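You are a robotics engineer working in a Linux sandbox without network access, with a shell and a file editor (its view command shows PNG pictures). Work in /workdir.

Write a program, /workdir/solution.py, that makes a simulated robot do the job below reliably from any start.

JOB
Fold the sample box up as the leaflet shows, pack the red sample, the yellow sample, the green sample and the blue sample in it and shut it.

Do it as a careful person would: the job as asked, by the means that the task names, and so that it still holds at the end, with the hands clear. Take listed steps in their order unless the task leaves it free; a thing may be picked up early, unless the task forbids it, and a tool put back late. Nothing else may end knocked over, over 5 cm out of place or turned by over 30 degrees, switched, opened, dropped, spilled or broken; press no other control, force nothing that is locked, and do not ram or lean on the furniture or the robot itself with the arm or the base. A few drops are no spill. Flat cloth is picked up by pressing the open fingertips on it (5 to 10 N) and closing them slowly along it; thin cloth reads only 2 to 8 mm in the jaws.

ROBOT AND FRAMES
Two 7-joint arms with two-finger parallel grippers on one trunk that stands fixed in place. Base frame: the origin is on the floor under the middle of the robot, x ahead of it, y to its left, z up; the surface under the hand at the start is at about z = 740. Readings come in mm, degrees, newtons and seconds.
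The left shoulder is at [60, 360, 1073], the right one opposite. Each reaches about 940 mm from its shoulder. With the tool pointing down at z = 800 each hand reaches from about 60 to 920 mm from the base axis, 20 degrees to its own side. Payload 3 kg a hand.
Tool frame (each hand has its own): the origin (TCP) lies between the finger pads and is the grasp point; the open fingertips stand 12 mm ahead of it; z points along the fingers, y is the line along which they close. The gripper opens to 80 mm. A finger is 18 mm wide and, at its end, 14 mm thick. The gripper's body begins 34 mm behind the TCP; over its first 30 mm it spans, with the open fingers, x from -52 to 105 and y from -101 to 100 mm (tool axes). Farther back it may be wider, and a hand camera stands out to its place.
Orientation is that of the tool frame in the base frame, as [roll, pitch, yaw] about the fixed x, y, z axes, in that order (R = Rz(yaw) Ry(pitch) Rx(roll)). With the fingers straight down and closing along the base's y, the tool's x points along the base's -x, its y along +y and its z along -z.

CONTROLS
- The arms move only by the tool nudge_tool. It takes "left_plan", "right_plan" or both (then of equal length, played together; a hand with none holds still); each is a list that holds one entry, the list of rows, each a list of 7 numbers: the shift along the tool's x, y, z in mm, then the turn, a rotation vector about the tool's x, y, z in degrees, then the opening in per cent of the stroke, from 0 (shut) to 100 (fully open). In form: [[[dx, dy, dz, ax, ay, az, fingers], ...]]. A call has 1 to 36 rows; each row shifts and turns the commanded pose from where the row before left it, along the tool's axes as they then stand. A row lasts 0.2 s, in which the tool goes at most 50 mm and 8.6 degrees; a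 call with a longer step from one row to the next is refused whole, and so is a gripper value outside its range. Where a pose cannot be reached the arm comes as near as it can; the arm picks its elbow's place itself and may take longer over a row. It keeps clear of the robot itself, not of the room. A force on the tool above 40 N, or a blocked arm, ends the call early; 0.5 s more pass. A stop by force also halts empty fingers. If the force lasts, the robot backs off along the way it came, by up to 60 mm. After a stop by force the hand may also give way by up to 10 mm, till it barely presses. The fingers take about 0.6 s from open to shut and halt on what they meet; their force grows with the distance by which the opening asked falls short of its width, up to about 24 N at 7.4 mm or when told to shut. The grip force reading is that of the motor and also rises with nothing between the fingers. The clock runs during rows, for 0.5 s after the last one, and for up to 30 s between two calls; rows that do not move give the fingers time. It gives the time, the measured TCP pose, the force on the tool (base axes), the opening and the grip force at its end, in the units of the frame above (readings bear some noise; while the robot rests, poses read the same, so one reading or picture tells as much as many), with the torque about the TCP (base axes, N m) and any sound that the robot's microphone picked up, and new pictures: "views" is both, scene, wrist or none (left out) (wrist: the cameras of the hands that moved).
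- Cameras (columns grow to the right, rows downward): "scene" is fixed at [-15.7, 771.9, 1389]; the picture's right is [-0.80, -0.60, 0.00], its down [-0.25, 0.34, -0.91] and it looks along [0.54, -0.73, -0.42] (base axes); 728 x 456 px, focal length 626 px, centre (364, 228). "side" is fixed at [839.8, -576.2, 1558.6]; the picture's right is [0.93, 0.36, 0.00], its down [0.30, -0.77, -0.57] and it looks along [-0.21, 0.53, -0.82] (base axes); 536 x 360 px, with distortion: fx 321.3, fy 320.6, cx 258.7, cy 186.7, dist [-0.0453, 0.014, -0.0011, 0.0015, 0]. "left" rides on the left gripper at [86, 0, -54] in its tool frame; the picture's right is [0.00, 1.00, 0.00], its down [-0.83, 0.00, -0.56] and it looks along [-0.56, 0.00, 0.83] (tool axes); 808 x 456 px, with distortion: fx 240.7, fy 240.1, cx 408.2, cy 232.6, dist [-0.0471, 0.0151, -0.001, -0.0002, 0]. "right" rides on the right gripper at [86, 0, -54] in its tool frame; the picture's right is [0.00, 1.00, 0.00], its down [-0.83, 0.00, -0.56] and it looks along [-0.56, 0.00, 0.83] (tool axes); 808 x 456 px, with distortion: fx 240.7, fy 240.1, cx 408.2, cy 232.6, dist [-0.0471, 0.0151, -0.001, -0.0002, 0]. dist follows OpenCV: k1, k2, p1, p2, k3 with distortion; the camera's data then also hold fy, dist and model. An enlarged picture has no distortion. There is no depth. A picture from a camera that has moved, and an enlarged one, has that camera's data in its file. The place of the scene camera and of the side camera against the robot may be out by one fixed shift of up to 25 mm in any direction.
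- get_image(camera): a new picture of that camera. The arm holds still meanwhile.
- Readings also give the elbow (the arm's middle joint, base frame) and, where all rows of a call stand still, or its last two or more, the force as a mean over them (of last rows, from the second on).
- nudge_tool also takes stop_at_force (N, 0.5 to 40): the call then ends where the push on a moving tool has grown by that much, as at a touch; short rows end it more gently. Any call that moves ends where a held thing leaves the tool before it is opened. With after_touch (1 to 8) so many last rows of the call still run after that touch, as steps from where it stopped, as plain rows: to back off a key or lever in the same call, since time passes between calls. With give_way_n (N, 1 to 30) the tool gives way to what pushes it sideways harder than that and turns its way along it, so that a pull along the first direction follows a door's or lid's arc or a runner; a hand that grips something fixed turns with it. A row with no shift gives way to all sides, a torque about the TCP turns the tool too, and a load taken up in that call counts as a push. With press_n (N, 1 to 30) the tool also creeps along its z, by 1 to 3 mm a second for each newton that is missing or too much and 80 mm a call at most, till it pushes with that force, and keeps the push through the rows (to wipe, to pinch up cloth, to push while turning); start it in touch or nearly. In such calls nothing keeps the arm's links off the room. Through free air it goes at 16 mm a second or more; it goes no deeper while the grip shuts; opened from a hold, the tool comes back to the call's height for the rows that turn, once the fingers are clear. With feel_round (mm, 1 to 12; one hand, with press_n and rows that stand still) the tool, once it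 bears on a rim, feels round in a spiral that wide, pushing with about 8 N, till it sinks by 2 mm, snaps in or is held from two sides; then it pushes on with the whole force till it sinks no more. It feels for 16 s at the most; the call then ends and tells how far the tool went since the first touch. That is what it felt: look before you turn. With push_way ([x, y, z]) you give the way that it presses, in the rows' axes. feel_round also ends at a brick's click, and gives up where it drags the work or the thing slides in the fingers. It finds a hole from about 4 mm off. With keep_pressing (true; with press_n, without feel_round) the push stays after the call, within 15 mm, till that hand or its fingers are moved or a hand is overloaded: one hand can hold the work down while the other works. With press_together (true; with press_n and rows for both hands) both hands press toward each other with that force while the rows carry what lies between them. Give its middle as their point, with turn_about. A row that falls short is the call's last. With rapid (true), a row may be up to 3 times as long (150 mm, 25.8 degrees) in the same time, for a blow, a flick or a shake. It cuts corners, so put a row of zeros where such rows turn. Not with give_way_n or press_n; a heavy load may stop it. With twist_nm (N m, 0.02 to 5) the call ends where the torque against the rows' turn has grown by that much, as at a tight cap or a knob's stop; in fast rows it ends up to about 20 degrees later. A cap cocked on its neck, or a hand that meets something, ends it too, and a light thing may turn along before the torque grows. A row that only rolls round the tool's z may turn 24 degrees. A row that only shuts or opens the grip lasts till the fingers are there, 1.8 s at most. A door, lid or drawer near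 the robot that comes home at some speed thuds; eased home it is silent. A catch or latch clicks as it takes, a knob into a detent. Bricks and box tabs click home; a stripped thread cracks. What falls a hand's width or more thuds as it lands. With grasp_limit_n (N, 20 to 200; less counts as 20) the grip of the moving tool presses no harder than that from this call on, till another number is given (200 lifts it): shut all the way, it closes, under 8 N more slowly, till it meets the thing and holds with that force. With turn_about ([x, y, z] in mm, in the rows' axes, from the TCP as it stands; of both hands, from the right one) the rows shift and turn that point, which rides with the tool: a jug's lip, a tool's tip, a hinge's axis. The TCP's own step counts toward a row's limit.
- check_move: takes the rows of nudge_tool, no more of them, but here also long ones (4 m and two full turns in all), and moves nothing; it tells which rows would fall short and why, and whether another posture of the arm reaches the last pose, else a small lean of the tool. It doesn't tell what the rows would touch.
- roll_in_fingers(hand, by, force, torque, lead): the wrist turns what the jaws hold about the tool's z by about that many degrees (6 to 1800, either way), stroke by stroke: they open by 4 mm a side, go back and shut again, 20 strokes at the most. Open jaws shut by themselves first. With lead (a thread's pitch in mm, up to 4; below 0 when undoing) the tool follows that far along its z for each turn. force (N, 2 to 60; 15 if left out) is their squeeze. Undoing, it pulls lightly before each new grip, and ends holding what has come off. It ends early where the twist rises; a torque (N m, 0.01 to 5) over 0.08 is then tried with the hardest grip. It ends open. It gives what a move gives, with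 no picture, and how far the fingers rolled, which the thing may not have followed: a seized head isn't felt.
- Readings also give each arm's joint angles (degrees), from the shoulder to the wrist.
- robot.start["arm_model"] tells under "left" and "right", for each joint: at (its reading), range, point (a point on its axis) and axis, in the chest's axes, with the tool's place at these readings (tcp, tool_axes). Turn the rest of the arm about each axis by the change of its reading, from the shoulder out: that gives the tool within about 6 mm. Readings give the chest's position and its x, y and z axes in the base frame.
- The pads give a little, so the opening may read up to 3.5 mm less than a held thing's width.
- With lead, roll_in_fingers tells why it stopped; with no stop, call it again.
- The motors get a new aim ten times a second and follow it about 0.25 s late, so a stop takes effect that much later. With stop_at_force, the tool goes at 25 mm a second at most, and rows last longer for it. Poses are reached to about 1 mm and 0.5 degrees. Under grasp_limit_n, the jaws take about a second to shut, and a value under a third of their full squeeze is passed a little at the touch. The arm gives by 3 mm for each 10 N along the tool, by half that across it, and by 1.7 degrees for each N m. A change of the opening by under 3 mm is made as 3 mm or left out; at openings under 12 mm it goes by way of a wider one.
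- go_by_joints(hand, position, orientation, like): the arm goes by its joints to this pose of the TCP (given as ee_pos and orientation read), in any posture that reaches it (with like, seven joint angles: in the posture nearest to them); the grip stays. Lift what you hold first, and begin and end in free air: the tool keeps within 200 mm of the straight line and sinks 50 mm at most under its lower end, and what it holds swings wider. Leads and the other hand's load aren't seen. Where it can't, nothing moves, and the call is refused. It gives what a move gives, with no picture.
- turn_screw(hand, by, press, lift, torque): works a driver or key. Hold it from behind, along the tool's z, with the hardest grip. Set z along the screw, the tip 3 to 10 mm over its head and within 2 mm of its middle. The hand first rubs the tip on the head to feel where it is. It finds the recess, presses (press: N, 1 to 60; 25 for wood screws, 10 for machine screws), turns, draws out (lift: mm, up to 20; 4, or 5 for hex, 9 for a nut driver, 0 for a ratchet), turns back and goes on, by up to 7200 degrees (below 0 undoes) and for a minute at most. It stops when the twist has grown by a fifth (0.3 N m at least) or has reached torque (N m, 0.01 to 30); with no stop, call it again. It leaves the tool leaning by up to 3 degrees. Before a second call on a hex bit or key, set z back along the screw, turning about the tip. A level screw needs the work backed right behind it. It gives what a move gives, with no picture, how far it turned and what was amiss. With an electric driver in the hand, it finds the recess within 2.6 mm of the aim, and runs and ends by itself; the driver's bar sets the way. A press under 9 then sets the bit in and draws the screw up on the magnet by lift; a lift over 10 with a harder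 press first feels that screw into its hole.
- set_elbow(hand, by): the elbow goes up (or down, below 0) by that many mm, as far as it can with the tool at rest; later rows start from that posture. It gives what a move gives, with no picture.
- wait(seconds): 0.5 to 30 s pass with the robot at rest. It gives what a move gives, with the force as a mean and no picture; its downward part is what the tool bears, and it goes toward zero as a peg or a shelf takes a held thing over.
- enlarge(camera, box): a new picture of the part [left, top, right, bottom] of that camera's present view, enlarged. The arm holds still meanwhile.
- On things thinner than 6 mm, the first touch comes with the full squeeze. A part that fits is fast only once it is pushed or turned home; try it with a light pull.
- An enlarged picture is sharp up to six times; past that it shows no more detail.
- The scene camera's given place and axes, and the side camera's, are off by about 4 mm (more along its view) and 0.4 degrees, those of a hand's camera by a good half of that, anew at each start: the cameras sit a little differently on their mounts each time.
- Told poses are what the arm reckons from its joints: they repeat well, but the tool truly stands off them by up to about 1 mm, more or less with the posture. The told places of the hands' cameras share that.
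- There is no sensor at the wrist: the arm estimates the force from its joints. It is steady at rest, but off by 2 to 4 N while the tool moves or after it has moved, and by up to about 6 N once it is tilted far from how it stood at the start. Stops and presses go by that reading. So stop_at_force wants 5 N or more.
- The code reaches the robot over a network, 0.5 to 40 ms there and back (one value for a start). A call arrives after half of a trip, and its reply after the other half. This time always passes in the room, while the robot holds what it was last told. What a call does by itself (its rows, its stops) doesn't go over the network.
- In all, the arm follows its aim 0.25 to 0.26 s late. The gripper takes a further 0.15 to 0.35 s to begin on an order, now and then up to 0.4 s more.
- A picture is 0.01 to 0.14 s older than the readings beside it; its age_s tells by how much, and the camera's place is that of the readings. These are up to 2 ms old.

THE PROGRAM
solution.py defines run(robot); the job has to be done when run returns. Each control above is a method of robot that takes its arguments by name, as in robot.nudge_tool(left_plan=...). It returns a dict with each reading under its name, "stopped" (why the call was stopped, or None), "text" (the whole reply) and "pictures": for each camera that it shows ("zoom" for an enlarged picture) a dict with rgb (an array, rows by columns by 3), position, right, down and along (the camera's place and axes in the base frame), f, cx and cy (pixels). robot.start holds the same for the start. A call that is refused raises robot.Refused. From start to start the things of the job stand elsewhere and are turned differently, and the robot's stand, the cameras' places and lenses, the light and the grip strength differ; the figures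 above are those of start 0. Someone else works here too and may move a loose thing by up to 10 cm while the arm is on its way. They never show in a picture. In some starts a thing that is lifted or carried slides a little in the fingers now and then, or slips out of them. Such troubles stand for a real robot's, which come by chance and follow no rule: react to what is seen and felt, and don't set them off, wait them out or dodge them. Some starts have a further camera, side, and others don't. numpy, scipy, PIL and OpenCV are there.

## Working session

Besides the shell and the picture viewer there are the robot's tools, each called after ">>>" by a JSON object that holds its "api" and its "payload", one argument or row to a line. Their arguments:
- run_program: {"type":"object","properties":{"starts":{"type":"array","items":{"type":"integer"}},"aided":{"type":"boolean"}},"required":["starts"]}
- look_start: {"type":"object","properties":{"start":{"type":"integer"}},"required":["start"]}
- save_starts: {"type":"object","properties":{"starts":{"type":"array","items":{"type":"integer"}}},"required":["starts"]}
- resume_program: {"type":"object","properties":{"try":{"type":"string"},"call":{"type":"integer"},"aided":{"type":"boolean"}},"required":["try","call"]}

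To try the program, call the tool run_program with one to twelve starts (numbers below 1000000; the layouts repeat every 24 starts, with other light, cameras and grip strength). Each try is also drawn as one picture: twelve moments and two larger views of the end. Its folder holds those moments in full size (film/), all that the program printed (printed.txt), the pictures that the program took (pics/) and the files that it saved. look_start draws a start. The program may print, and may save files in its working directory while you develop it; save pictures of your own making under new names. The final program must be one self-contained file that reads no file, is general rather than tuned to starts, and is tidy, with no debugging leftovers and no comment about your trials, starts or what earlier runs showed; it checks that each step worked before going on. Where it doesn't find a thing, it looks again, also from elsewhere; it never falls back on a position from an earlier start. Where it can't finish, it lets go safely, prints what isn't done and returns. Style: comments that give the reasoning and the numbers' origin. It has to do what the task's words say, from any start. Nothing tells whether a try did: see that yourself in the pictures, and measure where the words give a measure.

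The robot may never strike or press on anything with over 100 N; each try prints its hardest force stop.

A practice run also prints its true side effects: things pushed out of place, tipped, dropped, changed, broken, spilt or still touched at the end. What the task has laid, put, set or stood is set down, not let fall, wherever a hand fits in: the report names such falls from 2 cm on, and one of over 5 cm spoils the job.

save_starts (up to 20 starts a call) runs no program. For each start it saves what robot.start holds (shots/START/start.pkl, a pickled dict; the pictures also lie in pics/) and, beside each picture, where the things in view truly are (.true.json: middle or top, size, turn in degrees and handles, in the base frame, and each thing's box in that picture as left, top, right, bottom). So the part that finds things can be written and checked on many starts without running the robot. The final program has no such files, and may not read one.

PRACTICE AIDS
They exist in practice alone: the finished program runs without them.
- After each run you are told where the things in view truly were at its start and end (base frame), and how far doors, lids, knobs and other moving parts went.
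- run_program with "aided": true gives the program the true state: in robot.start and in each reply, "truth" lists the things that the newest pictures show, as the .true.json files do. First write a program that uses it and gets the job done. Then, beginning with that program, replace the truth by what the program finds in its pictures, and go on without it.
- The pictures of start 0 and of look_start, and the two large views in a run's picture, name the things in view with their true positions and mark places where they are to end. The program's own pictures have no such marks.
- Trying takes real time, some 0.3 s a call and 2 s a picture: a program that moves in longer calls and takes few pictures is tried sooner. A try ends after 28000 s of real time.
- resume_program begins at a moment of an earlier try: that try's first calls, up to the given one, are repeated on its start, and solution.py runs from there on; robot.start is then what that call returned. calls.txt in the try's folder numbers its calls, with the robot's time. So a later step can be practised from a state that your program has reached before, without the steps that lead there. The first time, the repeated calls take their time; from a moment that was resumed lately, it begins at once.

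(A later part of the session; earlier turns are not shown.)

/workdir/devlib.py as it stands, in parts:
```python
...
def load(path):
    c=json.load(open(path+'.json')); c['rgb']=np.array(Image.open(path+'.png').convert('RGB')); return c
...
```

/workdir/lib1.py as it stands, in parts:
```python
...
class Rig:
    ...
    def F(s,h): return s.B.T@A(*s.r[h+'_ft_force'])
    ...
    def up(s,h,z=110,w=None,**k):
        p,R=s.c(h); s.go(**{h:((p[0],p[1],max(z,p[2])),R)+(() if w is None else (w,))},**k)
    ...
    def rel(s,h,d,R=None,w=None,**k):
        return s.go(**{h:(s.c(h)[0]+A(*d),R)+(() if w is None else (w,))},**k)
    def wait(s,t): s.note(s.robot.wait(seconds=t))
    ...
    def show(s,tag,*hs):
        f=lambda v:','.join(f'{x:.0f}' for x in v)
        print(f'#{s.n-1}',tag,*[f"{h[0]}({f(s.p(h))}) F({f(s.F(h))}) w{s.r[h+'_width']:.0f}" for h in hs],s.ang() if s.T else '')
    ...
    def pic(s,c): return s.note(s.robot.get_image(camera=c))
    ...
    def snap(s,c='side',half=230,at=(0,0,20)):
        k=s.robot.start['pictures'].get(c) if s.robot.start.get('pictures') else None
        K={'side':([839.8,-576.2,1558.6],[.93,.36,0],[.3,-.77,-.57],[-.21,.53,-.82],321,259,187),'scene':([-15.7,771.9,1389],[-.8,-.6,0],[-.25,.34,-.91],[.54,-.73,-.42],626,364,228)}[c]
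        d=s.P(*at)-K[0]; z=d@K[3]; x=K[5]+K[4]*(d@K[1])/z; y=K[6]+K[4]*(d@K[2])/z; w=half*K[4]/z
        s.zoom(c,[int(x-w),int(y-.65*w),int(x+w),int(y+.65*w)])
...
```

```bash
cd /workdir; cat lib1.py; cat mk.sh; cat last.sh
```

```text
import numpy as np, cv2, json
from scipy.spatial.transform import Rotation as Rot
np.set_printoptions(precision=1,suppress=True,linewidth=200)
def A(*x): return np.array(x,float)
def unit(v): v=np.asarray(v,float); return v/np.linalg.norm(v)
def rot(axis,deg): return Rot.from_rotvec(unit(axis)*np.radians(deg)).as_matrix()
def cs(d): return np.cos(np.radians(d)),np.sin(np.radians(d))
def frame(z,x=None,y=None):
    z=unit(z)
    if x is not None:
        x=unit(np.asarray(x,float)-z*np.dot(x,z)); y=np.cross(z,x)
    else:
        y=unit(np.asarray(y,float)-z*np.dot(y,z)); x=np.cross(y,z)
    return np.stack([x,y,z],1)
X,Y,Z=np.eye(3)
DOWN=np.diag([-1.,1,-1])
def pose(r,h):
    return np.array(r[h+'_ee_pos'],float), Rot.from_euler('xyz',r[h+'_orientation'],degrees=True).as_matrix()
def ori(yaw,lean=0,toward=X):
    R=rot(Z,yaw)@DOWN
    return rot(np.cross(Z,toward),lean)@R if lean else R
YAW_MID={'left':-88,'right':68}
def split(h,R):
    b=-R[:,2]; ax=np.cross(Z,b); n=np.linalg.norm(ax)
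    sw=ax/n*np.arctan2(n,b[2]) if n>1e-9 else np.zeros(3)
    T=Rot.from_rotvec(-sw).as_matrix()@R@DOWN
    y=np.degrees(np.arctan2(T[1,0],T[0,0]))
    return sw,(y-YAW_MID[h]+180)%360-180+YAW_MID[h]
def between(h,a,b,f):
    (s0,y0),(s1,y1)=split(h,a[1]),split(h,b[1])
    return a[0]+(b[0]-a[0])*f, Rot.from_rotvec(s0+(s1-s0)*f).as_matrix()@rot(Z,y0+(y1-y0)*f)@DOWN
def nrows(h,a,b,step,turn):
    (s0,y0),(s1,y1)=split(h,a[1]),split(h,b[1])
    return int(max(1,np.ceil(np.linalg.norm(b[0]-a[0])/step),np.ceil((np.degrees(np.linalg.norm(s1-s0))+abs(y1-y0))/turn)))
def row(a,b,g): return [float(x) for x in (*(a[1].T@(b[0]-a[0])),*Rot.from_matrix(a[1].T@b[1]).as_rotvec(degrees=True),g)]
# panel: parent, point on hinge (u,v), outward
PAN={'NS':(None,(-91.5,0),(-1,0)),'FS':(None,(91.5,0),(1,0)),
 'NFE':('NS',(0,68.5),(0,1)),'FFE':('FS',(0,68.5),(0,1)),'NBE':('NS',(0,-68.5),(0,-1)),'FBE':('FS',(0,-68.5),(0,-1)),
 'FW':(None,(0,71.5),(0,1)),'WT':('FW',(0,117),(0,1)),'IW':('WT',(0,123),(0,1)),
 'BW':(None,(0,-71.5),(0,-1)),'LID':('BW',(0,-117.2),(0,-1)),'FL':('LID',(0,-249.7),(0,-1)),
 'NW':('LID',(-87.5,0),(-1,0)),'FWG':('LID',(87.5,0),(1,0))}
def panel(n,ang):
    if n is None: return np.eye(3),A(0,0,1.5)
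    par,H,o=PAN[n]; Rp,tp=panel(par,ang); H=A(*H,0); R=rot(np.cross(A(*o,0),Z),ang.get(n,0))
    return Rp@R,tp+Rp@(H-R@H)
SH={'right side':'NS','left side':'FS','right front ear':'NFE','left front ear':'FFE','right back ear':'NBE','left back ear':'FBE','front wall':'FW','wall top':'WT','inner wall':'IW','back wall':'BW','lid':'LID','lid flap':'FL','right lid wing':'NW','left lid wing':'FWG'}
class Stop(Exception): pass
class Rig:
    dec=0; only=None
    def __init__(s,robot):
        s.robot=robot; s.r=robot.start; s.cmd={h:pose(s.r,h) for h in ('left','right')}
        s.g={h:float(np.clip(s.r[h+'_width'],0,80)) for h in ('left','right')}; s.T={}; s.n=0; s.note(s.r); s.box()
    def note(s,r):
        s.n+=1
        if 'left_ee_pos' in r: s.r=r
        for t in r.get('truth') or []: s.T[t['name'].replace('sample box ','')]=dict(t,t=s.r['t'])
        if 'heard' in r.get('text','') or 'click' in r.get('text',''): print('  SOUND',[l for l in r['text'].split('\n') if 'heard' in l or 'click' in l])
        return r
    def go(s,step=40,turn=8,n=1,hold=0,**kw):
        """left/right = waypoint or list of (p,R[,opening mm]) in the box frame"""
        W={h:kw.pop(h) for h in ('left','right') if h in kw}
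        W={h:(w if isinstance(w,list) else [w]) for h,w in W.items()}
        m=max(len(w) for w in W.values()); rows={h:[] for h in W}; cur={h:s.cmd[h] for h in W}
        for i in range(m):
            tg={}; g0=dict(s.g)
            for h,w in W.items():
                q=w[min(i,len(w)-1)]
                if len(q)>2: s.g[h]=float(q[2])
                tg[h]=(cur[h][0] if q[0] is None else s.P(*q[0]),cur[h][1] if q[1] is None else s.B@q[1])
            k=max([n]+[nrows(h,cur[h],tg[h],step,turn) for h in W])
            for h in W:
                ps=[between(h,cur[h],tg[h],j/k) for j in range(k+1)]
                rows[h]+=[row(a,b,s.g[h]/.8) for a,b in zip(ps,ps[1:])]; cur[h]=tg[h]
        for h in W: rows[h]+=[[0.]*6+[s.g[h]/.8]]*hold
        N=len(rows[h]); views=kw.pop('views',None)
        for a in range(0,N,36):
            k2=dict(kw)
            if views and a+36>=N: k2['views']=views
            r=s.note(s.robot.nudge_tool(**{h+'_plan':[rows[h][a:a+36]] for h in W},**k2))
            ex=[l for l in r['text'].split('\n') if not l.startswith(('t:','left_','right_','chest','stops so','left joints','right joints','heard','truth')) and l.strip()]
            if ex and not r['stopped']: print('  TXT',ex)
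            if r['stopped']: break
        for h in W:
            p,R=pose(r,h)
            if r['stopped'] or 'press_n' in kw or 'give_way_n' in kw: s.cmd[h]=(p,R)
            else:
                s.cmd[h]=cur[h]
                e=np.linalg.norm(p-cur[h][0]); ea=np.degrees(np.linalg.norm(Rot.from_matrix(R.T@cur[h][1]).as_rotvec()))
                if e>20 or ea>4: raise Stop(f'off {h} {e:.0f} {ea:.0f}')
        if r['stopped'] and 'left the tool' in r['stopped']: print('  (left the tool)')
        elif r['stopped'] and 'stop_at_force' not in kw: s.show('STOP',*W); raise Stop(r['stopped'])
        return r
    def F(s,h): return s.B.T@A(*s.r[h+'_ft_force'])
    def p(s,h): return s.B.T@(pose(s.r,h)[0]-s.C)
    def c(s,h): return s.B.T@(s.cmd[h][0]-s.C), s.B.T@s.cmd[h][1]
    def up(s,h,z=110,w=None,**k):
        p,R=s.c(h); s.go(**{h:((p[0],p[1],max(z,p[2])),R)+(() if w is None else (w,))},**k)
    def hop(s,h,p,R,w,z=110,slow=15,**k):
        q,Q=s.c(h); z=max(z,p[2])
        s.go(**{h:[((q[0],q[1],max(z,q[2])),Q),((p[0],p[1],z),R,w),((p[0],p[1],min(z,p[2]+slow)),R,w)]},**k)
        s.sync(h); s.go(**{h:(p,R,w)},step=5)
    def sync(s,*hs):
        for h in hs: s.cmd[h]=pose(s.r,h)
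    def way(s,h,d): return [float(x) for x in s.c(h)[1].T@unit(d)]
    def press(s,h,N,**k):
        s.go(**{h:(None,None)},hold=4,press_n=N,keep_pressing=True,push_way=s.way(h,-Z),**k)
    def rel(s,h,d,R=None,w=None,**k):
        return s.go(**{h:(s.c(h)[0]+A(*d),R)+(() if w is None else (w,))},**k)
    def wait(s,t): s.note(s.robot.wait(seconds=t))
    def angs(s): return {v:s.T[k]['now'] for k,v in SH.items() if k in s.T}
    def ang(s):
        b=s.T['sample box']
        return ' '.join(f"{v}{s.T[k]['now']:.{s.dec}f}" for k,v in SH.items() if (not s.only or v in s.only) and k in s.T and s.T[k]['t']==s.r['t'] and abs(s.T[k]['now'])>0.5)+f" |{b['centre'][0]:.0f},{b['centre'][1]:.0f},{b['centre'][2]-741:.0f} y{b['yaw']:.0f} t{b['tilt']}"
    def show(s,tag,*hs):
        f=lambda v:','.join(f'{x:.0f}' for x in v)
        print(f'#{s.n-1}',tag,*[f"{h[0]}({f(s.p(h))}) F({f(s.F(h))}) w{s.r[h+'_width']:.0f}" for h in hs],s.ang() if s.T else '')
    def box(s):
        b=s.T['sample box']; s.B=rot(Z,b['yaw']-180); s.C=A(b['centre'][0],b['centre'][1],740)
    def P(s,u,v,z): return s.C+s.B@A(u,v,z)
    def pic(s,c): return s.note(s.robot.get_image(camera=c))
    def zoom(s,c,box): return s.note(s.robot.enlarge(camera=c,box=box))
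    def snap(s,c='side',half=230,at=(0,0,20)):
        k=s.robot.start['pictures'].get(c) if s.robot.start.get('pictures') else None
        K={'side':([839.8,-576.2,1558.6],[.93,.36,0],[.3,-.77,-.57],[-.21,.53,-.82],321,259,187),'scene':([-15.7,771.9,1389],[-.8,-.6,0],[-.25,.34,-.91],[.54,-.73,-.42],626,364,228)}[c]
        d=s.P(*at)-K[0]; z=d@K[3]; x=K[5]+K[4]*(d@K[1])/z; y=K[6]+K[4]*(d@K[2])/z; w=half*K[4]/z
        s.zoom(c,[int(x-w),int(y-.65*w),int(x+w),int(y+.65*w)])
    def park(s,h):
        sg=1 if h=='left' else -1
        s.up(h,150); s.go(**{h:(s.B.T@(A(450,sg*400,980)-s.C),s.B.T@DOWN)}); s.sync(h)
#!/bin/bash
cat lib1.py steps.py - wrap.txt > solution.py; python3 -m py_compile solution.py
#!/bin/bash
d=$(ls -d runs/* | sort -V | tail -1); echo $d; grep -v '^\s*$' $d/printed.txt | cut -c1-${1:-230}
```

```bash
cd /workdir; cat steps.py
```

```text
def slide(g,dx,dy=0):
    g.hop('right',(0,0,17),ori(0),80)
    g.press('right',12)
    p,R=g.c('right')
    g.go(right=(p+g.B.T@A(dx,dy,0),R),step=8,press_n=12,keep_pressing=True); g.show('slide','right')
    g.up('right',60); g.box()
def side(g,s,v=-45):
    RR=ori(90,8,-Y)
    g.hop('right',(s*160,v,30),RR,0,z=90)
    g.hop('left',(-s*20,45,18.5),ori(-90,20,Y),80)
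    g.press('left',22); g.show('hold','left'); g.box()
    f=lambda du,z:((s*(91.5+du+13.2),v,z+13.4),RR)
    g.go(right=f(49,0),step=5); g.show('edge','right')
    k=dict(press_n=12,push_way=g.way('right',-s*X),keep_pressing=True)
    g.go(right=(None,None),hold=6,**k); g.show('push','right','left')
    p=g.c('right')[0]
    g.go(right=[(p+44.6*A(s*(cs(a)[0]-1),0,cs(a)[1]),None) for a in range(3,64,3)],hold=10,**k); g.show('arc','right','left')
    g.go(right=[f(35,55),f(58,40),f(58,15)],step=10); g.show('off','right'); g.sync('right')
    g.go(right=[f(56,4),f(38,4),f(30,14),f(20,24),f(10,30),f(0,34)],step=5); g.show('90','right')
    g.go(right=[f(-10,34),f(-18,32),f(-25,27)],step=5); g.show('over','right')
    g.wait(8); g.show('held','right')
    g.go(right=[f(-10,36),f(10,42),f(20,70)],step=8); g.show('off','right')
    g.up('left',90)


def ear(g,su,sv,h,R,top=145,hold=8,trace=0):
    H=A(su*91.5,sv*68.5,36); t=su*sv
    def f(a,gap=0):
        e=rot(Z,t*a)@A(0,sv,0); n=rot(Z,t*a)@A(su,0,0)
        c=max((R@A(x,y,12) for x in (-8.75,8.75) for y in (-13.2,13.2)),key=lambda q:-q@n)
        return (H+e*37+n*(1.5+gap-c@n)+Z*np.interp(a,[0,70,110,150],[-7,10,10,4]),R)
    g.box(); g.hop(h,*f(0,22),0,z=90,slow=20); g.show('at',h)
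    if trace:
        for a in (0,15,30,45,60,75,90,105,120,135,top):
            g.go(**{h:f(a)},step=5); g.show(f'a{a}',h)
    else: g.go(**{h:[f(a) for a in np.linspace(0,top,16)]},step=10); g.show('turned',h)
    g.wait(hold); g.show('held',h)
    g.go(**{h:[f(a) for a in np.linspace(top,70,6)]},step=15); g.up(h,90); g.show('off',h)
def ears(g):
    g.hop('left',(-55,148,18),ori(-30,15,A(-.87,.5,0)),0); g.press('left',15); g.show('hold','left')
    ear(g,1,-1,'right',ori(90),trace=1); ear(g,-1,-1,'right',ori(90))
    ear(g,1,1,'right',ori(150,10,A(.87,-.5,0)))
    g.up('left',100)
    g.hop('right',(20,-150,17),ori(90),80); g.press('right',15); g.show('hold','right')
    g.sync('left'); ear(g,-1,1,'left',ori(-90))
def front_up(g):
    g.up('right',100); g.hop('left',(0,200,90),ori(0),0); g.hop('right',(0,-22,18),ori(90),80); g.press('right',20); g.show('hold','right'); g.box()
    R=ori(0); f=lambda dv,z:((0,71.5+dv+13.2,z+12.6),R)
    g.hop('left',*f(101,0),0,z=60)
    k=dict(press_n=8,push_way=g.way('left',-Y),keep_pressing=True)
    g.go(left=(None,None),hold=6,**k); g.show('push','left')
    p=g.c('left')[0]
    g.go(left=[(p+94.7*A(0,cs(a)[0]-1,cs(a)[1]),None) for a in range(2,51,2)],hold=10,**k); g.show('arc','left')
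    g.go(left=[f(85,95),f(112,70),f(112,40)],step=10); g.show('off','left'); g.sync('left')
    g.go(left=[f(110,10),f(80,14),f(60,30)],step=8); g.show('a','left')
    g.go(left=[f(42,40)],step=5); g.show('b','left')
    f=lambda dv,z:((0,71.5+dv+53.2,z+12.6),R,80)
    g.go(left=[f(42,42)],step=12); g.show('c','left')
    g.go(left=[f(20,50)],step=5); g.show('d','left')
    g.go(left=[f(2,52)],step=5); g.show('e','left')
    g.wait(6)
    g.go(left=[f(30,60),f(70,90)],step=10); g.show('off','left')
def roll(g,u=0):
    g.hop('right',(0,-140,18),ori(90),80); g.press('right',20); g.show('hold','right'); g.box()
    R=ori(0); w=28; f=lambda v,z:((u,v+13.2+w/2,z+12),R,w)
    g.hop('left',*f(145,64),z=100)
    for q in ((110,66),(90,80),(74,86),(62,82),(50,74),(40,63),(35,50),(34,40),(34,30),(34,20),(34,13)):
        g.go(left=f(*q),step=5); g.show(str(q),'left')
    g.pic('left')
    for w in (20,14,0):
        g.go(left=((u,73+2-max(w,13)/2,25),R,w),hold=3); g.show(f'w{w}','left')
    print(g.r['left_gripper_force'])
    g.go(left=(None,None,24)); g.show('open','left'); g.up('left',100); g.show('off','left'); g.pic('left')
def holdat(g,h,u,v,R,w,N=20,z=110):
    low=max(-(R@A(x,y,12))[2] for x in (-7.5,7.5) for y in (-13.2-w/2,13.2+w/2))
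    g.hop(h,(u,v,3.3+low+1),R,w,z=z); f0=g.F(h)[2]
    g.rel(h,(0,0,-1-N/2.8),step=3,hold=1); g.show('hold',h)
def iwpt(fw,ph,d,off=1.5):
    wt=min(.75*ph,90); a=np.radians([fw,fw+wt,fw+ph])
    v=71.5+45.5*np.cos(a[0])+6*np.cos(a[1])+d*np.cos(a[2])+off*np.sin(a[2])
    z=1.5+45.5*np.sin(a[0])+6*np.sin(a[1])+d*np.sin(a[2])-off*np.cos(a[2])
    return v,z
def sidept(th,d=33): c,s=cs(th); return d*c+1.5*s,1.5+d*s-1.5*c
def over(g,s,top=160,v=-45):
    V=dict(views='wrist'); RR=ori(90,8,-Y); f=lambda du,z:((s*(91.5+du+13.2),v,z+13.4),RR)
    g.hop('right',*f(35,30),0,z=90)
    holdat(g,'left',-s*22,45,ori(-90,8,Y),80); g.box()
    g.go(right=[f(*sidept(a)) for a in range(80,131,10)],step=6,**V); g.show('130','right')
    g.go(right=[f(*sidept(a)) for a in np.linspace(135,top,5)],step=4,**V); g.show('over','right')
    g.wait(8); g.show('held','right')
    g.go(right=[f(*sidept(a)) for a in range(150,79,-10)]+[f(25,36),f(25,80)],step=10,**V); g.show('off','right')
    g.up('left',90)
def ear(g,su,sv,h,a0=-40,top=140,hold=8,trace=0):
    H=A(su*91.5,sv*68.5,19); t=su*sv; R=ori(-30*t); V=dict(views='wrist')
    n60=rot(Z,t*60)@A(su,0,0); sy=np.sign(n60@R[:,1])
    def f(a,gap=0):
        e=rot(Z,t*a)@A(0,sv,0); n=rot(Z,t*a)@A(su,0,0)
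        c=max((R@A(x,sy*y,0) for x in (-8.75,8.75) for y in (40,53)),key=lambda q:-q@n)
        return (H+e*38+n*(1.5+gap)-c,R)
    g.box(); g.hop(h,*f(a0,4),80,z=90,slow=20,**V); g.show('at',h)
    if trace:
        for a in (-15,0,15,30,60,90,120,top):
            g.go(**{h:f(a)},step=5,**V); g.show(f'a{a}',h)
    else: g.go(**{h:[f(a) for a in np.linspace(a0,top,18)]},step=10,**V); g.show('turned',h)
    g.wait(hold)
    g.go(**{h:[f(a) for a in np.linspace(top,60,6)]},step=15); g.up(h,90,**V); g.show('off',h)
def onp(name,ang,p,R):
    Rp,tp=panel(name,ang); return (Rp@A(*p)+tp,Rp@R)
def wingpose(s,be,a,r=24,v=-196,ga=90,cam=1,lid=0):
    c,sn=cs(ga); b=A(s*sn,-c,0); x=cam*A(-s*c,-sn,0)
    return onp('FWG' if s>0 else 'NW',{'BW':be,'LID':lid,'NW':a,'FWG':a},(s*(87.5+r),v,0),frame(-b,x=x))
FOLD={'NW':(A(-87.5,-216,0),-X,-Y),'FWG':(A(87.5,-216,0),X,-Y),'FL':(A(0,-249.7,0),-Y,-X)}
def grip(n,be,a,p,ga,w,r=24,lid=0,dn=0):
    """outer finger's tip corner on the outer face of panel n (at angle a), pads at pitch p, cone ga"""
    H,o,e=FOLD[n]; c,s=cs(a); K=H+r*(c*o+s*Z)-1.5*(c*Z-s*o)+dn*Z
    c,s=cs(p); d=c*o+s*Z; m=c*Z-s*o; cg,sg=cs(ga)
    b=cg*e+sg*d; x=sg*e-cg*d
    return onp('LID',{'BW':be,'LID':lid},K+12*b-(8.75 if n!='FL' else 0)*x+m*max(w,3)/2,frame(-b,x=x))+(w,)
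def lin(f,a,b,n): return [f(*(np.array(a,float)+(np.array(b,float)-a)*k/n)) for k in range(1,n+1)]
def wide(q,w): return (q[0],q[1],w)
def raise_bw(g):
    V=dict(views='wrist'); f=lambda be,a:grip('NW',be,a,a,50,0,r=14)
    p,R,_=f(0,30); b=-R[:,2]
    g.go(right=(p+45*b+100*Z,R,60)); g.show('above','right'); print(g.r['right_joint angles'])
    g.go(right=(p+45*b,R,60),step=20); g.sync('right')
    g.go(right=(p,R,60),step=10,**V); g.show('in','right'); print(g.r['right_joint angles'])
    g.go(right=(None,None,0),hold=4,**V); g.show('shut','right')
    g.go(right=lin(f,(0,30),(30,20),6),step=12,**V); g.show('30','right')
    g.go(right=lin(f,(30,20),(90,10),10),step=12,**V); g.show('90','right'); print(g.r['right_joint angles'])
    g.wait(8); g.snap()
    g.go(right=lin(f,(90,10),(55,10),6),step=12,**V); g.show('55','right')
    g.go(right=(None,None,70),hold=4,**V); g.show('open','right')
    g.rel('right',-60*g.c('right')[1][:,2],step=15,**V); g.show('out','right')
def grip(n,be,a,p,ga,w,r=24,lid=0,dn=0,cam=1,de=0):
    H,o,e=FOLD[n]; c,s=cs(a); K=H+r*(c*o+s*Z)-1.5*(c*Z-s*o)+dn*Z+de*e
    c,s=cs(p); d=c*o+s*Z; m=c*Z-s*o; cg,sg=cs(ga)
    b=cg*e+sg*d; x=sg*e-cg*d
    return onp('LID',{'BW':be,'LID':lid},K+12*b-(8.75 if n!='FL' else 0)*x+m*max(w,3)/2,frame(-b,x=cam*x))+(w,)
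def J(g,h='right'): print('   J',g.r[h+'_joint angles'])
def raise_bw(g):
    V=dict(views='wrist'); f=lambda be,a:grip('NW',be,a,a,40,0,r=14,cam=-1,de=-20)
    p,R,_=f(0,40); b=-R[:,2]
    g.go(right=(p+A(0,-30,110),ori(-30),60)); g.show('above','right'); J(g)
    g.go(right=(p+50*b+20*Z,R,60),step=20); g.sync('right'); J(g)
    g.go(right=(p,R,60),step=10,**V); g.show('in','right'); J(g)
    g.go(right=(None,None,0),hold=4,**V); g.show('shut','right')
    g.go(right=lin(f,(0,40),(30,20),6),step=12,**V); g.show('30','right'); J(g)
    g.go(right=lin(f,(30,20),(90,10),10),step=12,**V); g.show('90','right'); J(g)
    g.wait(8); g.snap()
    g.go(right=lin(f,(90,10),(55,10),6),step=12,**V); g.show('55','right')
    g.go(right=(None,None,70),hold=4,**V); g.show('open','right')
    g.rel('right',(-45,0,20),step=15,**V); g.show('out','right')
def holdat(g,h,u,v,R,w,N=20,z=110,top=3.3):
    c=min((R@A(x,0,12) for x in (-7.5,7.5)),key=lambda q:q[2]) if abs(R[2,0])>.02 else R@A(0,0,12)
    g.hop(h,A(u,v,top+1)-c,R,w,z=z)
    g.rel(h,(0,0,-1-N/2.8),step=3,hold=1); g.show('hold',h)
def wingfold(g,n,be,p0=0,ga=30,top=165,hold=8):
    V=dict(views='wrist'); H='right'; s=1 if n=='FWG' else -1
    f=lambda be,a,ga:grip(n,be,a,a,ga,0)
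    p,R,_=f(be,p0,ga); b=-R[:,2]
    g.up(H,260); g.go(right=(A(p[0]+s*45,p[1]-30,260),ori(split(H,R)[1]),70))
    g.go(right=(p+A(s*35,0,0)+25*b,R,70),step=20); g.sync(H); J(g)
    g.go(right=(p,R,70),step=10,**V); g.show('in',H)
    g.go(right=(None,None,0),hold=4,**V); g.show('shut',H); J(g)
    g.go(right=lin(f,(be,p0,ga),(55,45,ga),6),step=12,**V); g.show('45',H)
    g.go(right=lin(f,(55,45,ga),(55,92,ga),6),step=12,**V); g.show('92',H); J(g)
    k=lambda be,a,ga,w,r:grip(n,be,a,90,ga,w,r)
    g.go(right=k(55,95,ga,25,24),hold=3,**V); g.show('opened',H)
    g.go(right=lin(k,(55,95,ga,25,24),(25,100,55,25,24),5),step=12,**V); g.show('25',H)
    g.go(right=lin(k,(25,100,55,25,24),(0,105,80,25,24),5),step=12,**V); g.show('down',H); J(g)
    g.go(right=lin(k,(0,105,80,25,24),(0,135,80,25,25),4),step=5,**V); g.show('135',H)
    g.go(right=lin(k,(0,135,80,25,25),(0,top,80,25,26),4),step=5,**V); g.show('top',H)
    g.wait(hold)
    g.go(right=lin(k,(0,top,80,25,26),(0,80,80,25,26),6),step=8,**V); g.show('back',H)
    g.go(right=(None,None,60),hold=2); g.up(H,130,**V); g.show('off',H)
def tilt_bw(g,ul=-20,ur=20):
    V=dict(views='wrist'); P=A(0,73,0)
    t=lambda a,w=0:(P+rot(X,-a)@(A(ul,68.5,40)-P),rot(X,-a)@ori(0),w)
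    g.hop('left',*t(0,40),z=100); g.go(left=t(0),hold=4,**V); g.show('pinched','left')
    g.go(left=lin(t,(0,),(15,),5),step=5,turn=3,**V); g.show('tilted','left')
    R=ori(0,40,-Y); c=rot(X,40)@Y
    def f(v,z,w=60): return (A(ur,v,z)-12*R[:,2]+c*w/2,R,w)
    arc=lambda be,r=195:f(-71.5-r*cs(be)[0],r*cs(be)[1])
    g.go(right=f(-300,170)); g.go(right=f(-290,75),step=20); g.sync('right'); J(g)
    g.go(right=f(-256,66),step=10,**V); g.show('under','right')
    g.go(right=lin(arc,(21,),(32,),3),step=10,**V); g.show('hooked','right')
    g.go(left=lin(t,(15,),(0,),5),step=5,turn=3,**V); g.show('flat','left')
    g.rel('left',(0,0,-3),step=3)
    g.go(right=lin(arc,(32,),(60,),5),step=15,**V); g.show('60','right')
    g.go(right=lin(arc,(60,),(90,),5),step=15,**V); g.show('90','right')
    g.go(right=lin(arc,(90,),(99,),2),step=10,**V); g.show('99','right'); J(g)
    g.wait(8); g.snap()
    g.go(right=lin(arc,(99,),(45,),8),step=15,**V); g.show('45','right')
    g.go(right=[arc(38),arc(38,245),arc(50,290)],step=15,**V); g.show('out','right')
    g.go(left=(None,None,50),hold=3); g.up('left',100)
def fold(g,n,be,p=45,ga=30,top=165,hold=8,b2=None):
    V=dict(views='wrist'); H='right'; b2=b2 or be
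    f=lambda be,a,ga:grip(n,be,a,a,ga,0)
    q=lambda dn:wide(grip(n,be,p,p,ga,0,dn=dn),80)
    P,R,_=q(60)
    g.up(H,230); g.go(right=(A(P[0],P[1],max(230,P[2])),R,80))
    g.go(right=q(60),step=20); g.sync(H); J(g)
    g.go(right=q(0),step=10,**V); g.show('in',H)
    g.go(right=(None,None,0),hold=4,**V); g.show('shut',H); J(g)
    g.go(right=lin(f,(be,p,ga),(b2,92,ga),6),step=12,**V); g.show('92',H); J(g)
    k=lambda be,a,ga,w,r:grip(n,be,a,90,ga,w,r); g9=90 if n=='FL' else 80
    g.go(right=k(b2,95,ga,25,24),hold=3,**V); g.show('opened',H)
    g.go(right=lin(k,(b2,95,ga,25,24),(0,105,g9,25,24),8),step=12,**V); g.show('down',H); J(g)
    g.go(right=lin(k,(0,105,g9,25,24),(0,135,g9,25,25),4),step=5,**V); g.show('135',H)
    g.go(right=lin(k,(0,135,g9,25,25),(0,top,g9,25,26),4),step=5,**V); g.show('top',H)
    g.wait(hold)
    g.go(right=lin(k,(0,top,g9,25,26),(0,90,g9,25,26),6),step=8,**V); g.show('back',H)
    g.go(right=wide(k(0,90,g9,25,26),60),hold=2); g.up(H,150,**V); g.show('off',H)
def bend(g,n,be=35,p=45,ga=30,top=98,b2=45,lay=False):
    V=dict(views='wrist'); H='right'
    f=lambda be,a:grip(n,be,a,a,ga,0)
    q=lambda dn:wide(grip(n,be,p,p,ga,0,dn=dn),80)
    P,R,_=q(60)
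    g.up(H,220); g.go(right=(A(P[0],P[1],max(220,P[2])),R,80))
    g.go(right=q(60),step=20); g.sync(H); J(g)
    g.go(right=q(0),step=10,**V); g.show('in',H)
    g.go(right=(None,None,0),hold=4,**V); g.show('shut',H); J(g)
    g.go(right=lin(f,(be,p),(b2,top),8),step=12,**V); g.show('top',H); J(g)
    if lay: g.wait(5)
    g.go(right=wide(f(b2,top),50),hold=3,**V); g.show('opened',H)
    g.rel(H,-60*g.c(H)[1][:,2],step=20,**V); g.show('off',H)
def flatten(g,n,y1=31,lead=5,top=165,hold=8,w=50):
    V=dict(views='wrist'); H='right'; Hh,o,e=FOLD[n]; Hh=Hh+(A(0,36,1.5) if n!='FL' else A(0,0,1.5))
    R=ori(90) if n!='FL' else ori(0)
    f=lambda x,y:(Hh+(x-w/2)*o+(y+12)*Z,R,w)
    arc=lambda a,r=26:f(r*cs(a)[0]+1.5*cs(a)[1]-lead*min(1,(180-a)/60),r*cs(a)[1]-1.5*cs(a)[0])
    g.hop(H,*f(42,y1),z=130,**V); g.show('at',H)
    g.go(right=[f(22,y1),arc(90)],step=5,**V); g.show('90',H)
    g.go(right=lin(arc,(90,),(120,),3),step=4,**V); g.show('120',H)
    g.go(right=lin(arc,(120,),(145,),3),step=4,**V); g.show('145',H)
    g.go(right=lin(arc,(145,),(top,),3),step=4,**V); g.show('top',H)
    g.wait(hold)
    g.go(right=lin(arc,(top,),(90,),6)+[f(12,28)],step=8); g.up(H,120,**V); g.show('off',H)
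def tilt2(g,ul=-20,ur=20,L=178):
    V=dict(views='wrist'); P=A(0,73,0)
    t=lambda a,w=0:(P+rot(X,-a)@(A(ul,68.5,40)-P),rot(X,-a)@ori(0),w)
    g.hop('left',*t(0,40),z=100); g.go(left=t(0),hold=4,**V); g.show('pinched','left')
    g.go(left=lin(t,(0,),(15,),5),step=5,turn=3,**V); g.show('tilted','left')
    R=ori(0,40,-Y); c=rot(X,40)@Y
    def f(v,z,w=80): return (A(ur,v,z)-12*R[:,2]+c*w/2,R,w)
    arc=lambda be,r=L-20:f(-71.5-r*cs(be)[0],r*cs(be)[1])
    g.go(right=f(-100-L+15,190)); g.go(right=f(-100-L+15,75),step=20); g.sync('right'); J(g)
    g.go(right=arc(24),step=10,**V); g.show('under','right')
    g.go(right=lin(arc,(24,),(45,),3),step=10,**V); g.show('hooked','right')
    g.go(left=lin(t,(15,),(-2,),5),step=5,turn=3,**V); g.show('flat','left')
    g.rel('left',(0,0,-3),step=3)
    g.go(right=lin(arc,(45,),(97,),9),step=15,**V); g.show('97','right'); J(g)
    g.wait(8); g.snap()
    g.go(right=lin(arc,(97,),(40,),8),step=15,**V); g.show('45','right')
    g.go(right=[arc(36),arc(36,L+30),arc(50,L+80)],step=15,**V); g.show('out','right')
    g.go(left=(None,None,50),hold=3); g.up('left',100)
def lidpt(be,li,s,lean,u=0):
    """closed right tips on the lid's outer face, s from the lid hinge"""
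    R=ori(90,lean,-Y); Rp,tp=panel('LID',{'BW':be,'LID':li}); K=Rp@A(u,-117.2-s,-1.5)+tp; n=Rp@Z
    c=max((R@A(x,0,12) for x in (-7.5,7.5)),key=lambda q:q@n)
    return (K-c,R,0)
def shut(g):
    V=dict(views='wrist'); H='right'
    holdat(g,'left',0,71,ori(-90,30,Y),80,N=20,z=100,top=48.5)
    p,R,_=lidpt(38,0,122,60); g.up(H,220); g.go(right=(p+A(0,-40,100),R,0)); g.go(right=(p+A(0,-35,5),R,0),step=20); g.sync(H); J(g)
    g.go(right=(p,R,0),step=10,**V); g.show('under',H)
    g.go(right=lin(lidpt,(38,0,122,60),(88,8,115,25),8),step=12,**V); g.show('up',H)
    g.go(right=lin(lidpt,(88,8,115,25),(90,30,115,15),4),step=10,**V); g.show('30',H)
    g.go(right=lin(lidpt,(90,30,115,15),(90,50,115,10),4),step=10,**V); g.show('50',H)
    g.go(left=(g.c('left')[0]+A(0,60,60),None),step=20,**V); g.show('left off','left')
    for a0,a in ((50,60),(60,70),(70,78),(78,84),(84,88),(88,90),(90,91.5),(91.5,93)):
        g.go(right=lin(lidpt,(90,a0,115,10),(90,a,115,10),2),step=5,hold=1,**V); g.show(f'{a}',H)
        if g.F(H)[2]>15: break
    g.up(H,150,**V); g.show('off',H); g.wait(20); g.pic(H); g.show('later',H); g.snap()
```

```bash
cd /workdir; cat wrap.txt; ./last.sh | tail -40; ls runs/053_start0 runs/053_start0/pics | head -60; tail -n 30 solution.py
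```

```text
_run=run
def run(robot):
    try: _run(robot)
    except Stop as e:
        print('ABORT',e)
        try: robot.enlarge(camera='side',box=[120,60,380,240])
        except Exception: pass
    finally: print('\n'*4000)
runs/053_start0
#2 at r(-0,-267,58) F(0,-0,-2) w50 BW4 LID3 FL54 |616,-166,0 y178 t0
#3 90 r(-0,-226,39) F(-1,-5,0) w51 FL90 FWG98 |616,-166,0 y178 t0
#4 120 r(-0,-213,36) F(-1,-5,-0) w51 FL120 NW96 FWG98 |616,-166,0 y178 t0
#5 145 r(-0,-204,30) F(-0,-5,2) w51 FL144 NW96 FWG98 |616,-166,0 y178 t0
#6 top r(-0,-200,21) F(-1,-2,3) w50 FL166 NW96 FWG98 |616,-166,0 y178 t0
#9 off r(-1,-237,120) F(-1,1,-2) w50 BW5 LID3 FL100 |615,-166,0 y178 t0
#13 pinched l(-20,69,39) F(-2,-0,-1) w10 LID3 FL100 NW96 FWG98 |614,-165,1 y178 t0
#14 tilted l(-20,79,39) F(-1,-0,-2) w10 LID3 FL100 NW96 FWG98 |613,-161,18 y178 t14
   J [-39.9, 31.7, 27.3, 116.4, 33.6, 50.0, -38.2]
#17 under r(19,-193,99) F(0,-2,0) w80 BW10 LID5 FL111 FWG98 |614,-160,17 y178 t14
#18 hooked r(19,-160,147) F(0,-0,-2) w80 LID6 FL100 NW96 FWG98 |614,-161,18 y178 t14
#19 flat l(-20,67,39) F(0,2,-1) w10 LID12 FL100 NW96 FWG98 |614,-165,1 y178 t0
#21 97 r(20,-30,192) F(1,-2,-2) w80 LID16 FL98 NW96 FWG98 |614,-166,0 y178 t0
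   J [-28.3, 22.7, 38.5, 120.8, 40.5, 41.7, -21.9]
#24 45 r(19,-171,136) F(-0,-1,0) w80 LID7 FL98 FWG98 |614,-166,0 y178 t0
#25 out r(20,-215,233) F(1,-2,-2) w80 BW43 FL98 |614,-166,0 y178 t0
#31 hold l(1,70,62) F(-4,1,12) w80 FL98 |615,-166,0 y178 t0
   J [-53.9, 40.5, 34.8, 113.2, 38.2, 62.9, -136.5]
#35 under r(-1,-219,103) F(3,-1,-1) w0 LID7 FL98 NW96 FWG98 |615,-166,1 y178 t0
#36 up r(-1,-75,168) F(1,-1,-1) w0 LID13 FL98 NW96 FWG98 |615,-166,1 y178 t0
#37 30 r(-1,-27,156) F(-0,-2,-0) w0 LID30 FL98 NW96 FWG98 |615,-166,1 y178 t0
#38 50 r(-1,5,131) F(1,-0,-0) w0 LID50 FL98 NW96 FWG98 |615,-166,1 y178 t0
#39 left off l(0,130,115) F(-2,0,-2) w80 BW90 LID49 FL98 NW96 FWG98 |615,-162,0 y179 t0
#40 60 r(-1,17,114) F(1,-0,-0) w0 BW90 LID59 FL98 NW96 FWG98 |616,-161,0 y179 t0
#41 70 r(-1,26,96) F(1,-1,-0) w0 BW90 LID69 FL98 NW96 FWG98 |615,-160,0 y179 t0
#42 78 r(-1,30,81) F(2,-2,-1) w0 BW90 LID78 FL98 NW96 FWG98 |616,-160,0 y179 t0
#43 84 r(-1,47,72) F(2,-0,-1) w0 LID83 FL98 NW96 FWG98 |616,-145,0 y178 t0
#44 88 r(-1,48,64) F(2,-0,-1) w0 LID88 FL98 NW96 FWG98 |616,-145,0 y178 t0
#45 90 r(-1,48,60) F(1,-0,-1) w0 LID90 FL98 NW96 FWG98 |616,-145,0 y178 t0
#46 91.5 r(-1,48,57) F(1,0,0) w0 LID92 FL98 NW96 FWG98 |616,-145,0 y178 t0
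#47 93 r(-1,48,56) F(-1,-1,6) w0 LID92 FL98 NW96 FWG98 |616,-145,0 y178 t0
#48 off r(-2,48,148) F(1,0,-1) w0 BW77 LID60 FL98 NW96 FWG98 |615,-130,0 y177 t0
#50 later r(-2,49,147) F(1,0,-1) w0 BW77 LID61 FL98 NW96 FWG97 |615,-130,0 y177 t0
runs/053_start0:
calls.txt
film
film.png
pics
printed.txt
solution.py

runs/053_start0/pics:
301_right.json
301_right.png
302_right.json
302_right.png
305_right.json
305_right.png
306_right.json
306_right.png
307_right.json
307_right.png
308_right.json
308_right.png
311_right.json
311_right.png
312_left.json
312_left.png
315_left.json
315_left.png
316_left.json
316_left.png
320_right.json
320_right.png
321_right.json
321_right.png
322_left.json
322_left.png
324_right.json
324_right.png
326_zoom.json
326_zoom.png
327_right.json
327_right.png
328_right.json
328_right.png
332_left.json
332_left.png
339_right.json
339_right.png
340_right.json
340_right.png
341_right.json
341_right.png
342_right.json
342_right.png
343_left.json
343_left.png
344_right.json
344_right.png
345_right.json
345_right.png
346_right.json
    R=ori(90,lean,-Y); Rp,tp=panel('LID',{'BW':be,'LID':li}); K=Rp@A(u,-117.2-s,-1.5)+tp; n=Rp@Z
    c=max((R@A(x,0,12) for x in (-7.5,7.5)),key=lambda q:q@n)
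    return (K-c,R,0)
def shut(g):
    V=dict(views='wrist'); H='right'
    holdat(g,'left',0,71,ori(-90,30,Y),80,N=20,z=100,top=48.5)
    p,R,_=lidpt(38,0,122,60); g.up(H,220); g.go(right=(p+A(0,-40,100),R,0)); g.go(right=(p+A(0,-35,5),R,0),step=20); g.sync(H); J(g)
    g.go(right=(p,R,0),step=10,**V); g.show('under',H)
    g.go(right=lin(lidpt,(38,0,122,60),(88,8,115,25),8),step=12,**V); g.show('up',H)
    g.go(right=lin(lidpt,(88,8,115,25),(90,30,115,15),4),step=10,**V); g.show('30',H)
    g.go(right=lin(lidpt,(90,30,115,15),(90,50,115,10),4),step=10,**V); g.show('50',H)
    g.go(left=(g.c('left')[0]+A(0,60,60),None),step=20,**V); g.show('left off','left')
    for a0,a in ((50,60),(60,70),(70,78),(78,84),(84,88),(88,90),(90,91.5),(91.5,93)):
        g.go(right=lin(lidpt,(90,a0,115,10),(90,a,115,10),2),step=5,hold=1,**V); g.show(f'{a}',H)
        if g.F(H)[2]>15: break
    g.up(H,150,**V); g.show('off',H); g.wait(20); g.pic(H); g.show('later',H); g.snap()
def run(robot):
    g=Rig(robot); V=dict(views='wrist'); g.g['left']=80; g.g['right']=50
    g.only=('BW','LID','NW','FWG','FL')
    flatten(g,'FL',y1=44,lead=2,top=170); g.up('left',100,**V); g.box()
    tilt2(g); g.pic('left'); g.box()
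    shut(g)
_run=run
def run(robot):
    try: _run(robot)
    except Stop as e:
        print('ABORT',e)
        try: robot.enlarge(camera='side',box=[120,60,380,240])
        except Exception: pass
    finally: print('\n'*4000)
```

```bash
cd /workdir; ls v | head -80; ls shots/0 shots/0/*; cat shots/0/pics/*scene.true.json | python3 -c "
import sys,json
d=json.load(sys.stdin)
for t in (d if isinstance(d,list) else d.get('things',d)): print(t)" | cut -c1-420
```

```text
blank.png
hand.png
leaf.png
o.png
right0.png
right1.png
t.png
shots/0/start.pkl

shots/0:
pics
start.pkl

shots/0/pics:
000_left.json
000_left.png
000_left.true.json
000_right.json
000_right.png
000_right.true.json
000_scene.json
000_scene.png
000_scene.true.json
000_side.json
000_side.png
000_side.true.json
{'name': 'sample box', 'centre': [660.0, -165.0, 741.0], 'size': [183.0, 143.0, 3.0], 'yaw': 176.0, 'tilt': 0, 'foot_top_z': [740.0, 743.0], 'box': [319, 248, 430, 301]}
{'name': 'red sample', 'centre': [561.0, 61.0, 755.0], 'size': [72.0, 25.0, 31.0], 'yaw': 115.0, 'tilt': 0, 'foot_top_z': [740.0, 771.0], 'box': [332, 315, 355, 351]}
{'name': 'sample box inside', 'top': [660.0, -167.0, 743.0], 'size': [156.0, 106.0], 'yaw': 176.0}
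{'name': 'yellow sample', 'centre': [805.0, 85.0, 755.0], 'size': [72.0, 25.0, 31.0], 'yaw': 39.0, 'tilt': 0, 'foot_top_z': [740.0, 771.0], 'box': [221, 286, 257, 304]}
{'name': 'green sample', 'centre': [733.0, 71.0, 755.0], 'size': [72.0, 25.0, 31.0], 'yaw': -105.0, 'tilt': 0, 'foot_top_z': [740.0, 771.0], 'box': [249, 290, 288, 319]}
{'name': 'blue sample', 'centre': [659.0, 139.0, 755.0], 'size': [72.0, 25.0, 31.0], 'yaw': -146.0, 'tilt': 0, 'foot_top_z': [740.0, 771.0], 'box': [250, 324, 293, 346]}
{'name': 'sample box back wall', 'centre': [653.0, -260.0, 741.0], 'moves': 'turns', 'axis': [-1.0, 0.07, 0.0], 'pivot': [655.0, -237.0, 741.0], 'now': -0.0, 'shut_open': [90.0, 0.0], 'box': [364, 241, 442, 274]}
{'name': 'sample box right back ear', 'centre': [540.0, -251.0, 741.0], 'handles': [[543.0, -270.0, 741.0]], 'moves': 'turns', 'axis': [-1.0, 0.07, 0.0], 'pivot': [541.0, -225.0, 741.0], 'now': 0.0, 'shut_open': [90.0, 0.0], 'box': [430, 265, 456, 281]}
{'name': 'sample box lid', 'centre': [647.0, -348.0, 741.0], 'moves': 'turns', 'axis': [-1.0, 0.07, 0.0], 'pivot': [652.0, -282.0, 741.0], 'now': 0.0, 'shut_open': [90.0, 0.0], 'box': [378, 224, 473, 265]}
{'name': 'sample box right lid wing', 'centre': [543.0, -344.0, 741.0], 'handles': [[531.0, -353.0, 741.0]], 'moves': 'turns', 'axis': [0.07, 1.0, 0.0], 'pivot': [560.0, -342.0, 741.0], 'now': 0.0, 'shut_open': [90.0, 0.0], 'box': [442, 245, 482, 266]}
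{'name': 'sample box right side', 'centre': [546.0, -158.0, 741.0], 'moves': 'turns', 'axis': [0.07, 1.0, 0.0], 'pivot': [569.0, -159.0, 741.0], 'now': 0.0, 'shut_open': [90.0, 0.0], 'box': [388, 274, 447, 309]}
{'name': 'sample box left back ear', 'centre': [767.0, -267.0, 741.0], 'handles': [[757.0, -285.0, 741.0]], 'moves': 'turns', 'axis': [-1.0, 0.07, 0.0], 'pivot': [770.0, -242.0, 741.0], 'now': 0.0, 'shut_open': [90.0, 0.0], 'box': [348, 236, 376, 248]}
{'name': 'sample box lid flap', 'centre': [641.0, -433.0, 741.0], 'handles': [[641.0, -443.0, 741.0]], 'moves': 'turns', 'axis': [-1.0, 0.07, 0.0], 'pivot': [643.0, -414.0, 741.0], 'now': 0.0, 'shut_open': [90.0, 0.0], 'box': [415, 221, 475, 244]}
{'name': 'sample box left lid wing', 'centre': [751.0, -358.0, 741.0], 'handles': [[762.0, -369.0, 741.0]], 'moves': 'turns', 'axis': [-0.07, -1.0, 0.0], 'pivot': [734.0, -354.0, 741.0], 'now': 0.0, 'shut_open': [90.0, 0.0], 'box': [376, 222, 410, 241]}
{'name': 'sample box left side', 'centre': [774.0, -173.0, 741.0], 'moves': 'turns', 'axis': [-0.07, -1.0, 0.0], 'pivot': [751.0, -172.0, 741.0], 'now': 0.0, 'shut_open': [90.0, 0.0], 'box': [305, 242, 362, 270]}
{'name': 'sample box front wall', 'centre': [667.0, -71.0, 741.0], 'moves': 'turns', 'axis': [1.0, -0.07, 0.0], 'pivot': [665.0, -94.0, 741.0], 'now': -0.0, 'shut_open': [90.0, 0.0], 'box': [303, 271, 386, 311]}
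```

```bash
cd /workdir
./mk.sh <<'E'
def run(robot):
    g=Rig(robot); V=dict(views='wrist'); g.g['left']=80; g.g['right']=0; g.dec=1
    g.only=('BW','LID','NW','FWG','FL','FW','WT')
    H='right'
    g.show('start',H)
    for i in range(6):
        g.rel(H,(0,0,-2),step=2,hold=2,**V); g.show('press',H)
        if g.F(H)[2]>26: break
    g.wait(8)
    for i in range(4):
        g.rel(H,(0,0,6),step=3,hold=2,**V); g.show('rel',H)
    g.up(H,150,**V); g.show('off',H); g.wait(20); g.pic(H); g.show('later',H); g.snap()
E
```

```text
(no output)
```

>>> {"api": "resume_program", "payload": {
  "try": "runs/053_start0",
  "call": 290,
  "aided": true
}}

```text
start 0: the program ran to its end; ended at 684 s after 14 calls; force stops 0; side effects: sample box lid is still touched; picture: runs/054_start0/film.png
truly, at the start (base frame, mm): sample box middle [660.0, -165.0, 741.0], turned 176.0 degrees; red sample middle [561.0, 61.0, 755.0], turned 115.0 degrees; sample box inside top [660.0, -167.0, 743.0], turned 176.0 degrees; yellow sample middle [805.0, 85.0, 755.0], turned 39.0 degrees; green sample middle [733.0, 71.0, 755.0], turned -105.0 degrees; blue sample middle [659.0, 139.0, 755.0], turned -146.0 degrees; sample box back wall middle [653.0, -260.0, 741.0], turned to -0.0 degrees (shut 90.0, open 0.0); sample box right back ear middle [540.0, -251.0, 741.0], turned to 0.0 degrees (shut 90.0, open 0.0); sample box lid middle [647.0, -348.0, 741.0], turned to 0.0 degrees (shut 90.0, open 0.0); sample box right lid wing middle [543.0, -344.0, 741.0], turned to 0.0 degrees (shut 90.0, open 0.0); sample box right side middle [546.0, -158.0, 741.0], turned to 0.0 degrees (shut 90.0, open 0.0); sample box left back ear middle [767.0, -267.0, 741.0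], turned to 0.0 degrees (shut 90.0, open 0.0); sample box lid flap middle [641.0, -433.0, 741.0], turned to 0.0 degrees (shut 90.0, open 0.0); sample box left lid wing middle [751.0, -358.0, 741.0], turned to 0.0 degrees (shut 90.0, open 0.0); sample box left side middle [774.0, -173.0, 741.0], turned to 0.0 degrees (shut 90.0, open 0.0); sample box front wall middle [667.0, -71.0, 741.0], turned to -0.0 degrees (shut 90.0, open 0.0)
truly, at the end (base frame, mm): sample box middle [615.0, -138.0, 741.0], turned 178.0 degrees; red sample middle [561.0, 61.0, 755.0], turned 115.0 degrees; sample box inside top [615.0, -140.0, 743.0], turned 178.0 degrees; yellow sample middle [805.0, 85.0, 755.0], turned 39.0 degrees; green sample middle [733.0, 71.0, 755.0], turned -105.0 degrees; blue sample middle [662.0, 144.0, 755.0], turned -147.0 degrees; sample box lid flap middle [616.0, -110.0, 858.0], turned to 99.2 degrees (shut 90.0, open 0.0); sample box wall top middle [618.0, -70.0, 787.0], turned to 84.9 degrees (shut 90.0, open 0.0); sample box lid middle [614.0, -169.0, 829.0], turned to 60.9 degrees (shut 90.0, open 0.0); sample box front wall middle [618.0, -66.0, 764.0], turned to 89.4 degrees (shut 90.0, open 0.0); sample box inner wall middle [618.0, -74.0, 765.0], turned to 94.1 degrees (shut 90.0, open 0.0); sample box right lid wing middle [530.0, -153.0, 819.0], turned to 95.7 degrees (shut 90.0, open 0.0); sample box left lid wing middle [700.0, -159.0, 819.0], turned to 97.2 degrees (shut 90.0, open 0.0); sample box right side middle [524.0, -135.0, 764.0], turned to 89.5 degrees (shut 90.0, open 0.0); sample box left side middle [707.0, -141.0, 764.0], turned to 89.5 degrees (shut 90.0, open 0.0); sample box back wall middle [613.0, -215.0, 764.0], turned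 to 77.8 degrees (shut 90.0, open 0.0)
truly, parts that move: sample box back wall turns from 90 (shut) to 0 (open) degrees: -0 at the start, -0 to 90.6 on the way, 77.8 at the end; sample box right back ear turns from 90 (shut) to 0 (open) degrees: 0 at the start, 0 to 85.2 on the way, 85.1 at the end; sample box lid turns from 90 (shut) to 0 (open) degrees: 0 at the start, 0 to 92.9 on the way, 60.9 at the end; sample box right lid wing turns from 90 (shut) to 0 (open) degrees: 0 at the start, 0 to 96.3 on the way, 95.7 at the end; sample box right side turns from 90 (shut) to 0 (open) degrees: 0 at the start, 0 to 89.5 on the way, 89.5 at the end; sample box left back ear turns from 90 (shut) to 0 (open) degrees: 0 at the start, 0 to 85.2 on the way, 85.1 at the end; sample box lid flap turns from 90 (shut) to 0 (open) degrees: 0 at the start, 0 to 167.3 on the way, 99.2 at the end; sample box left lid wing turns from 90 (shut) to 0 (open) degrees: 0 at the start, 0 to 97.6 on the way, 97.2 at the end
```

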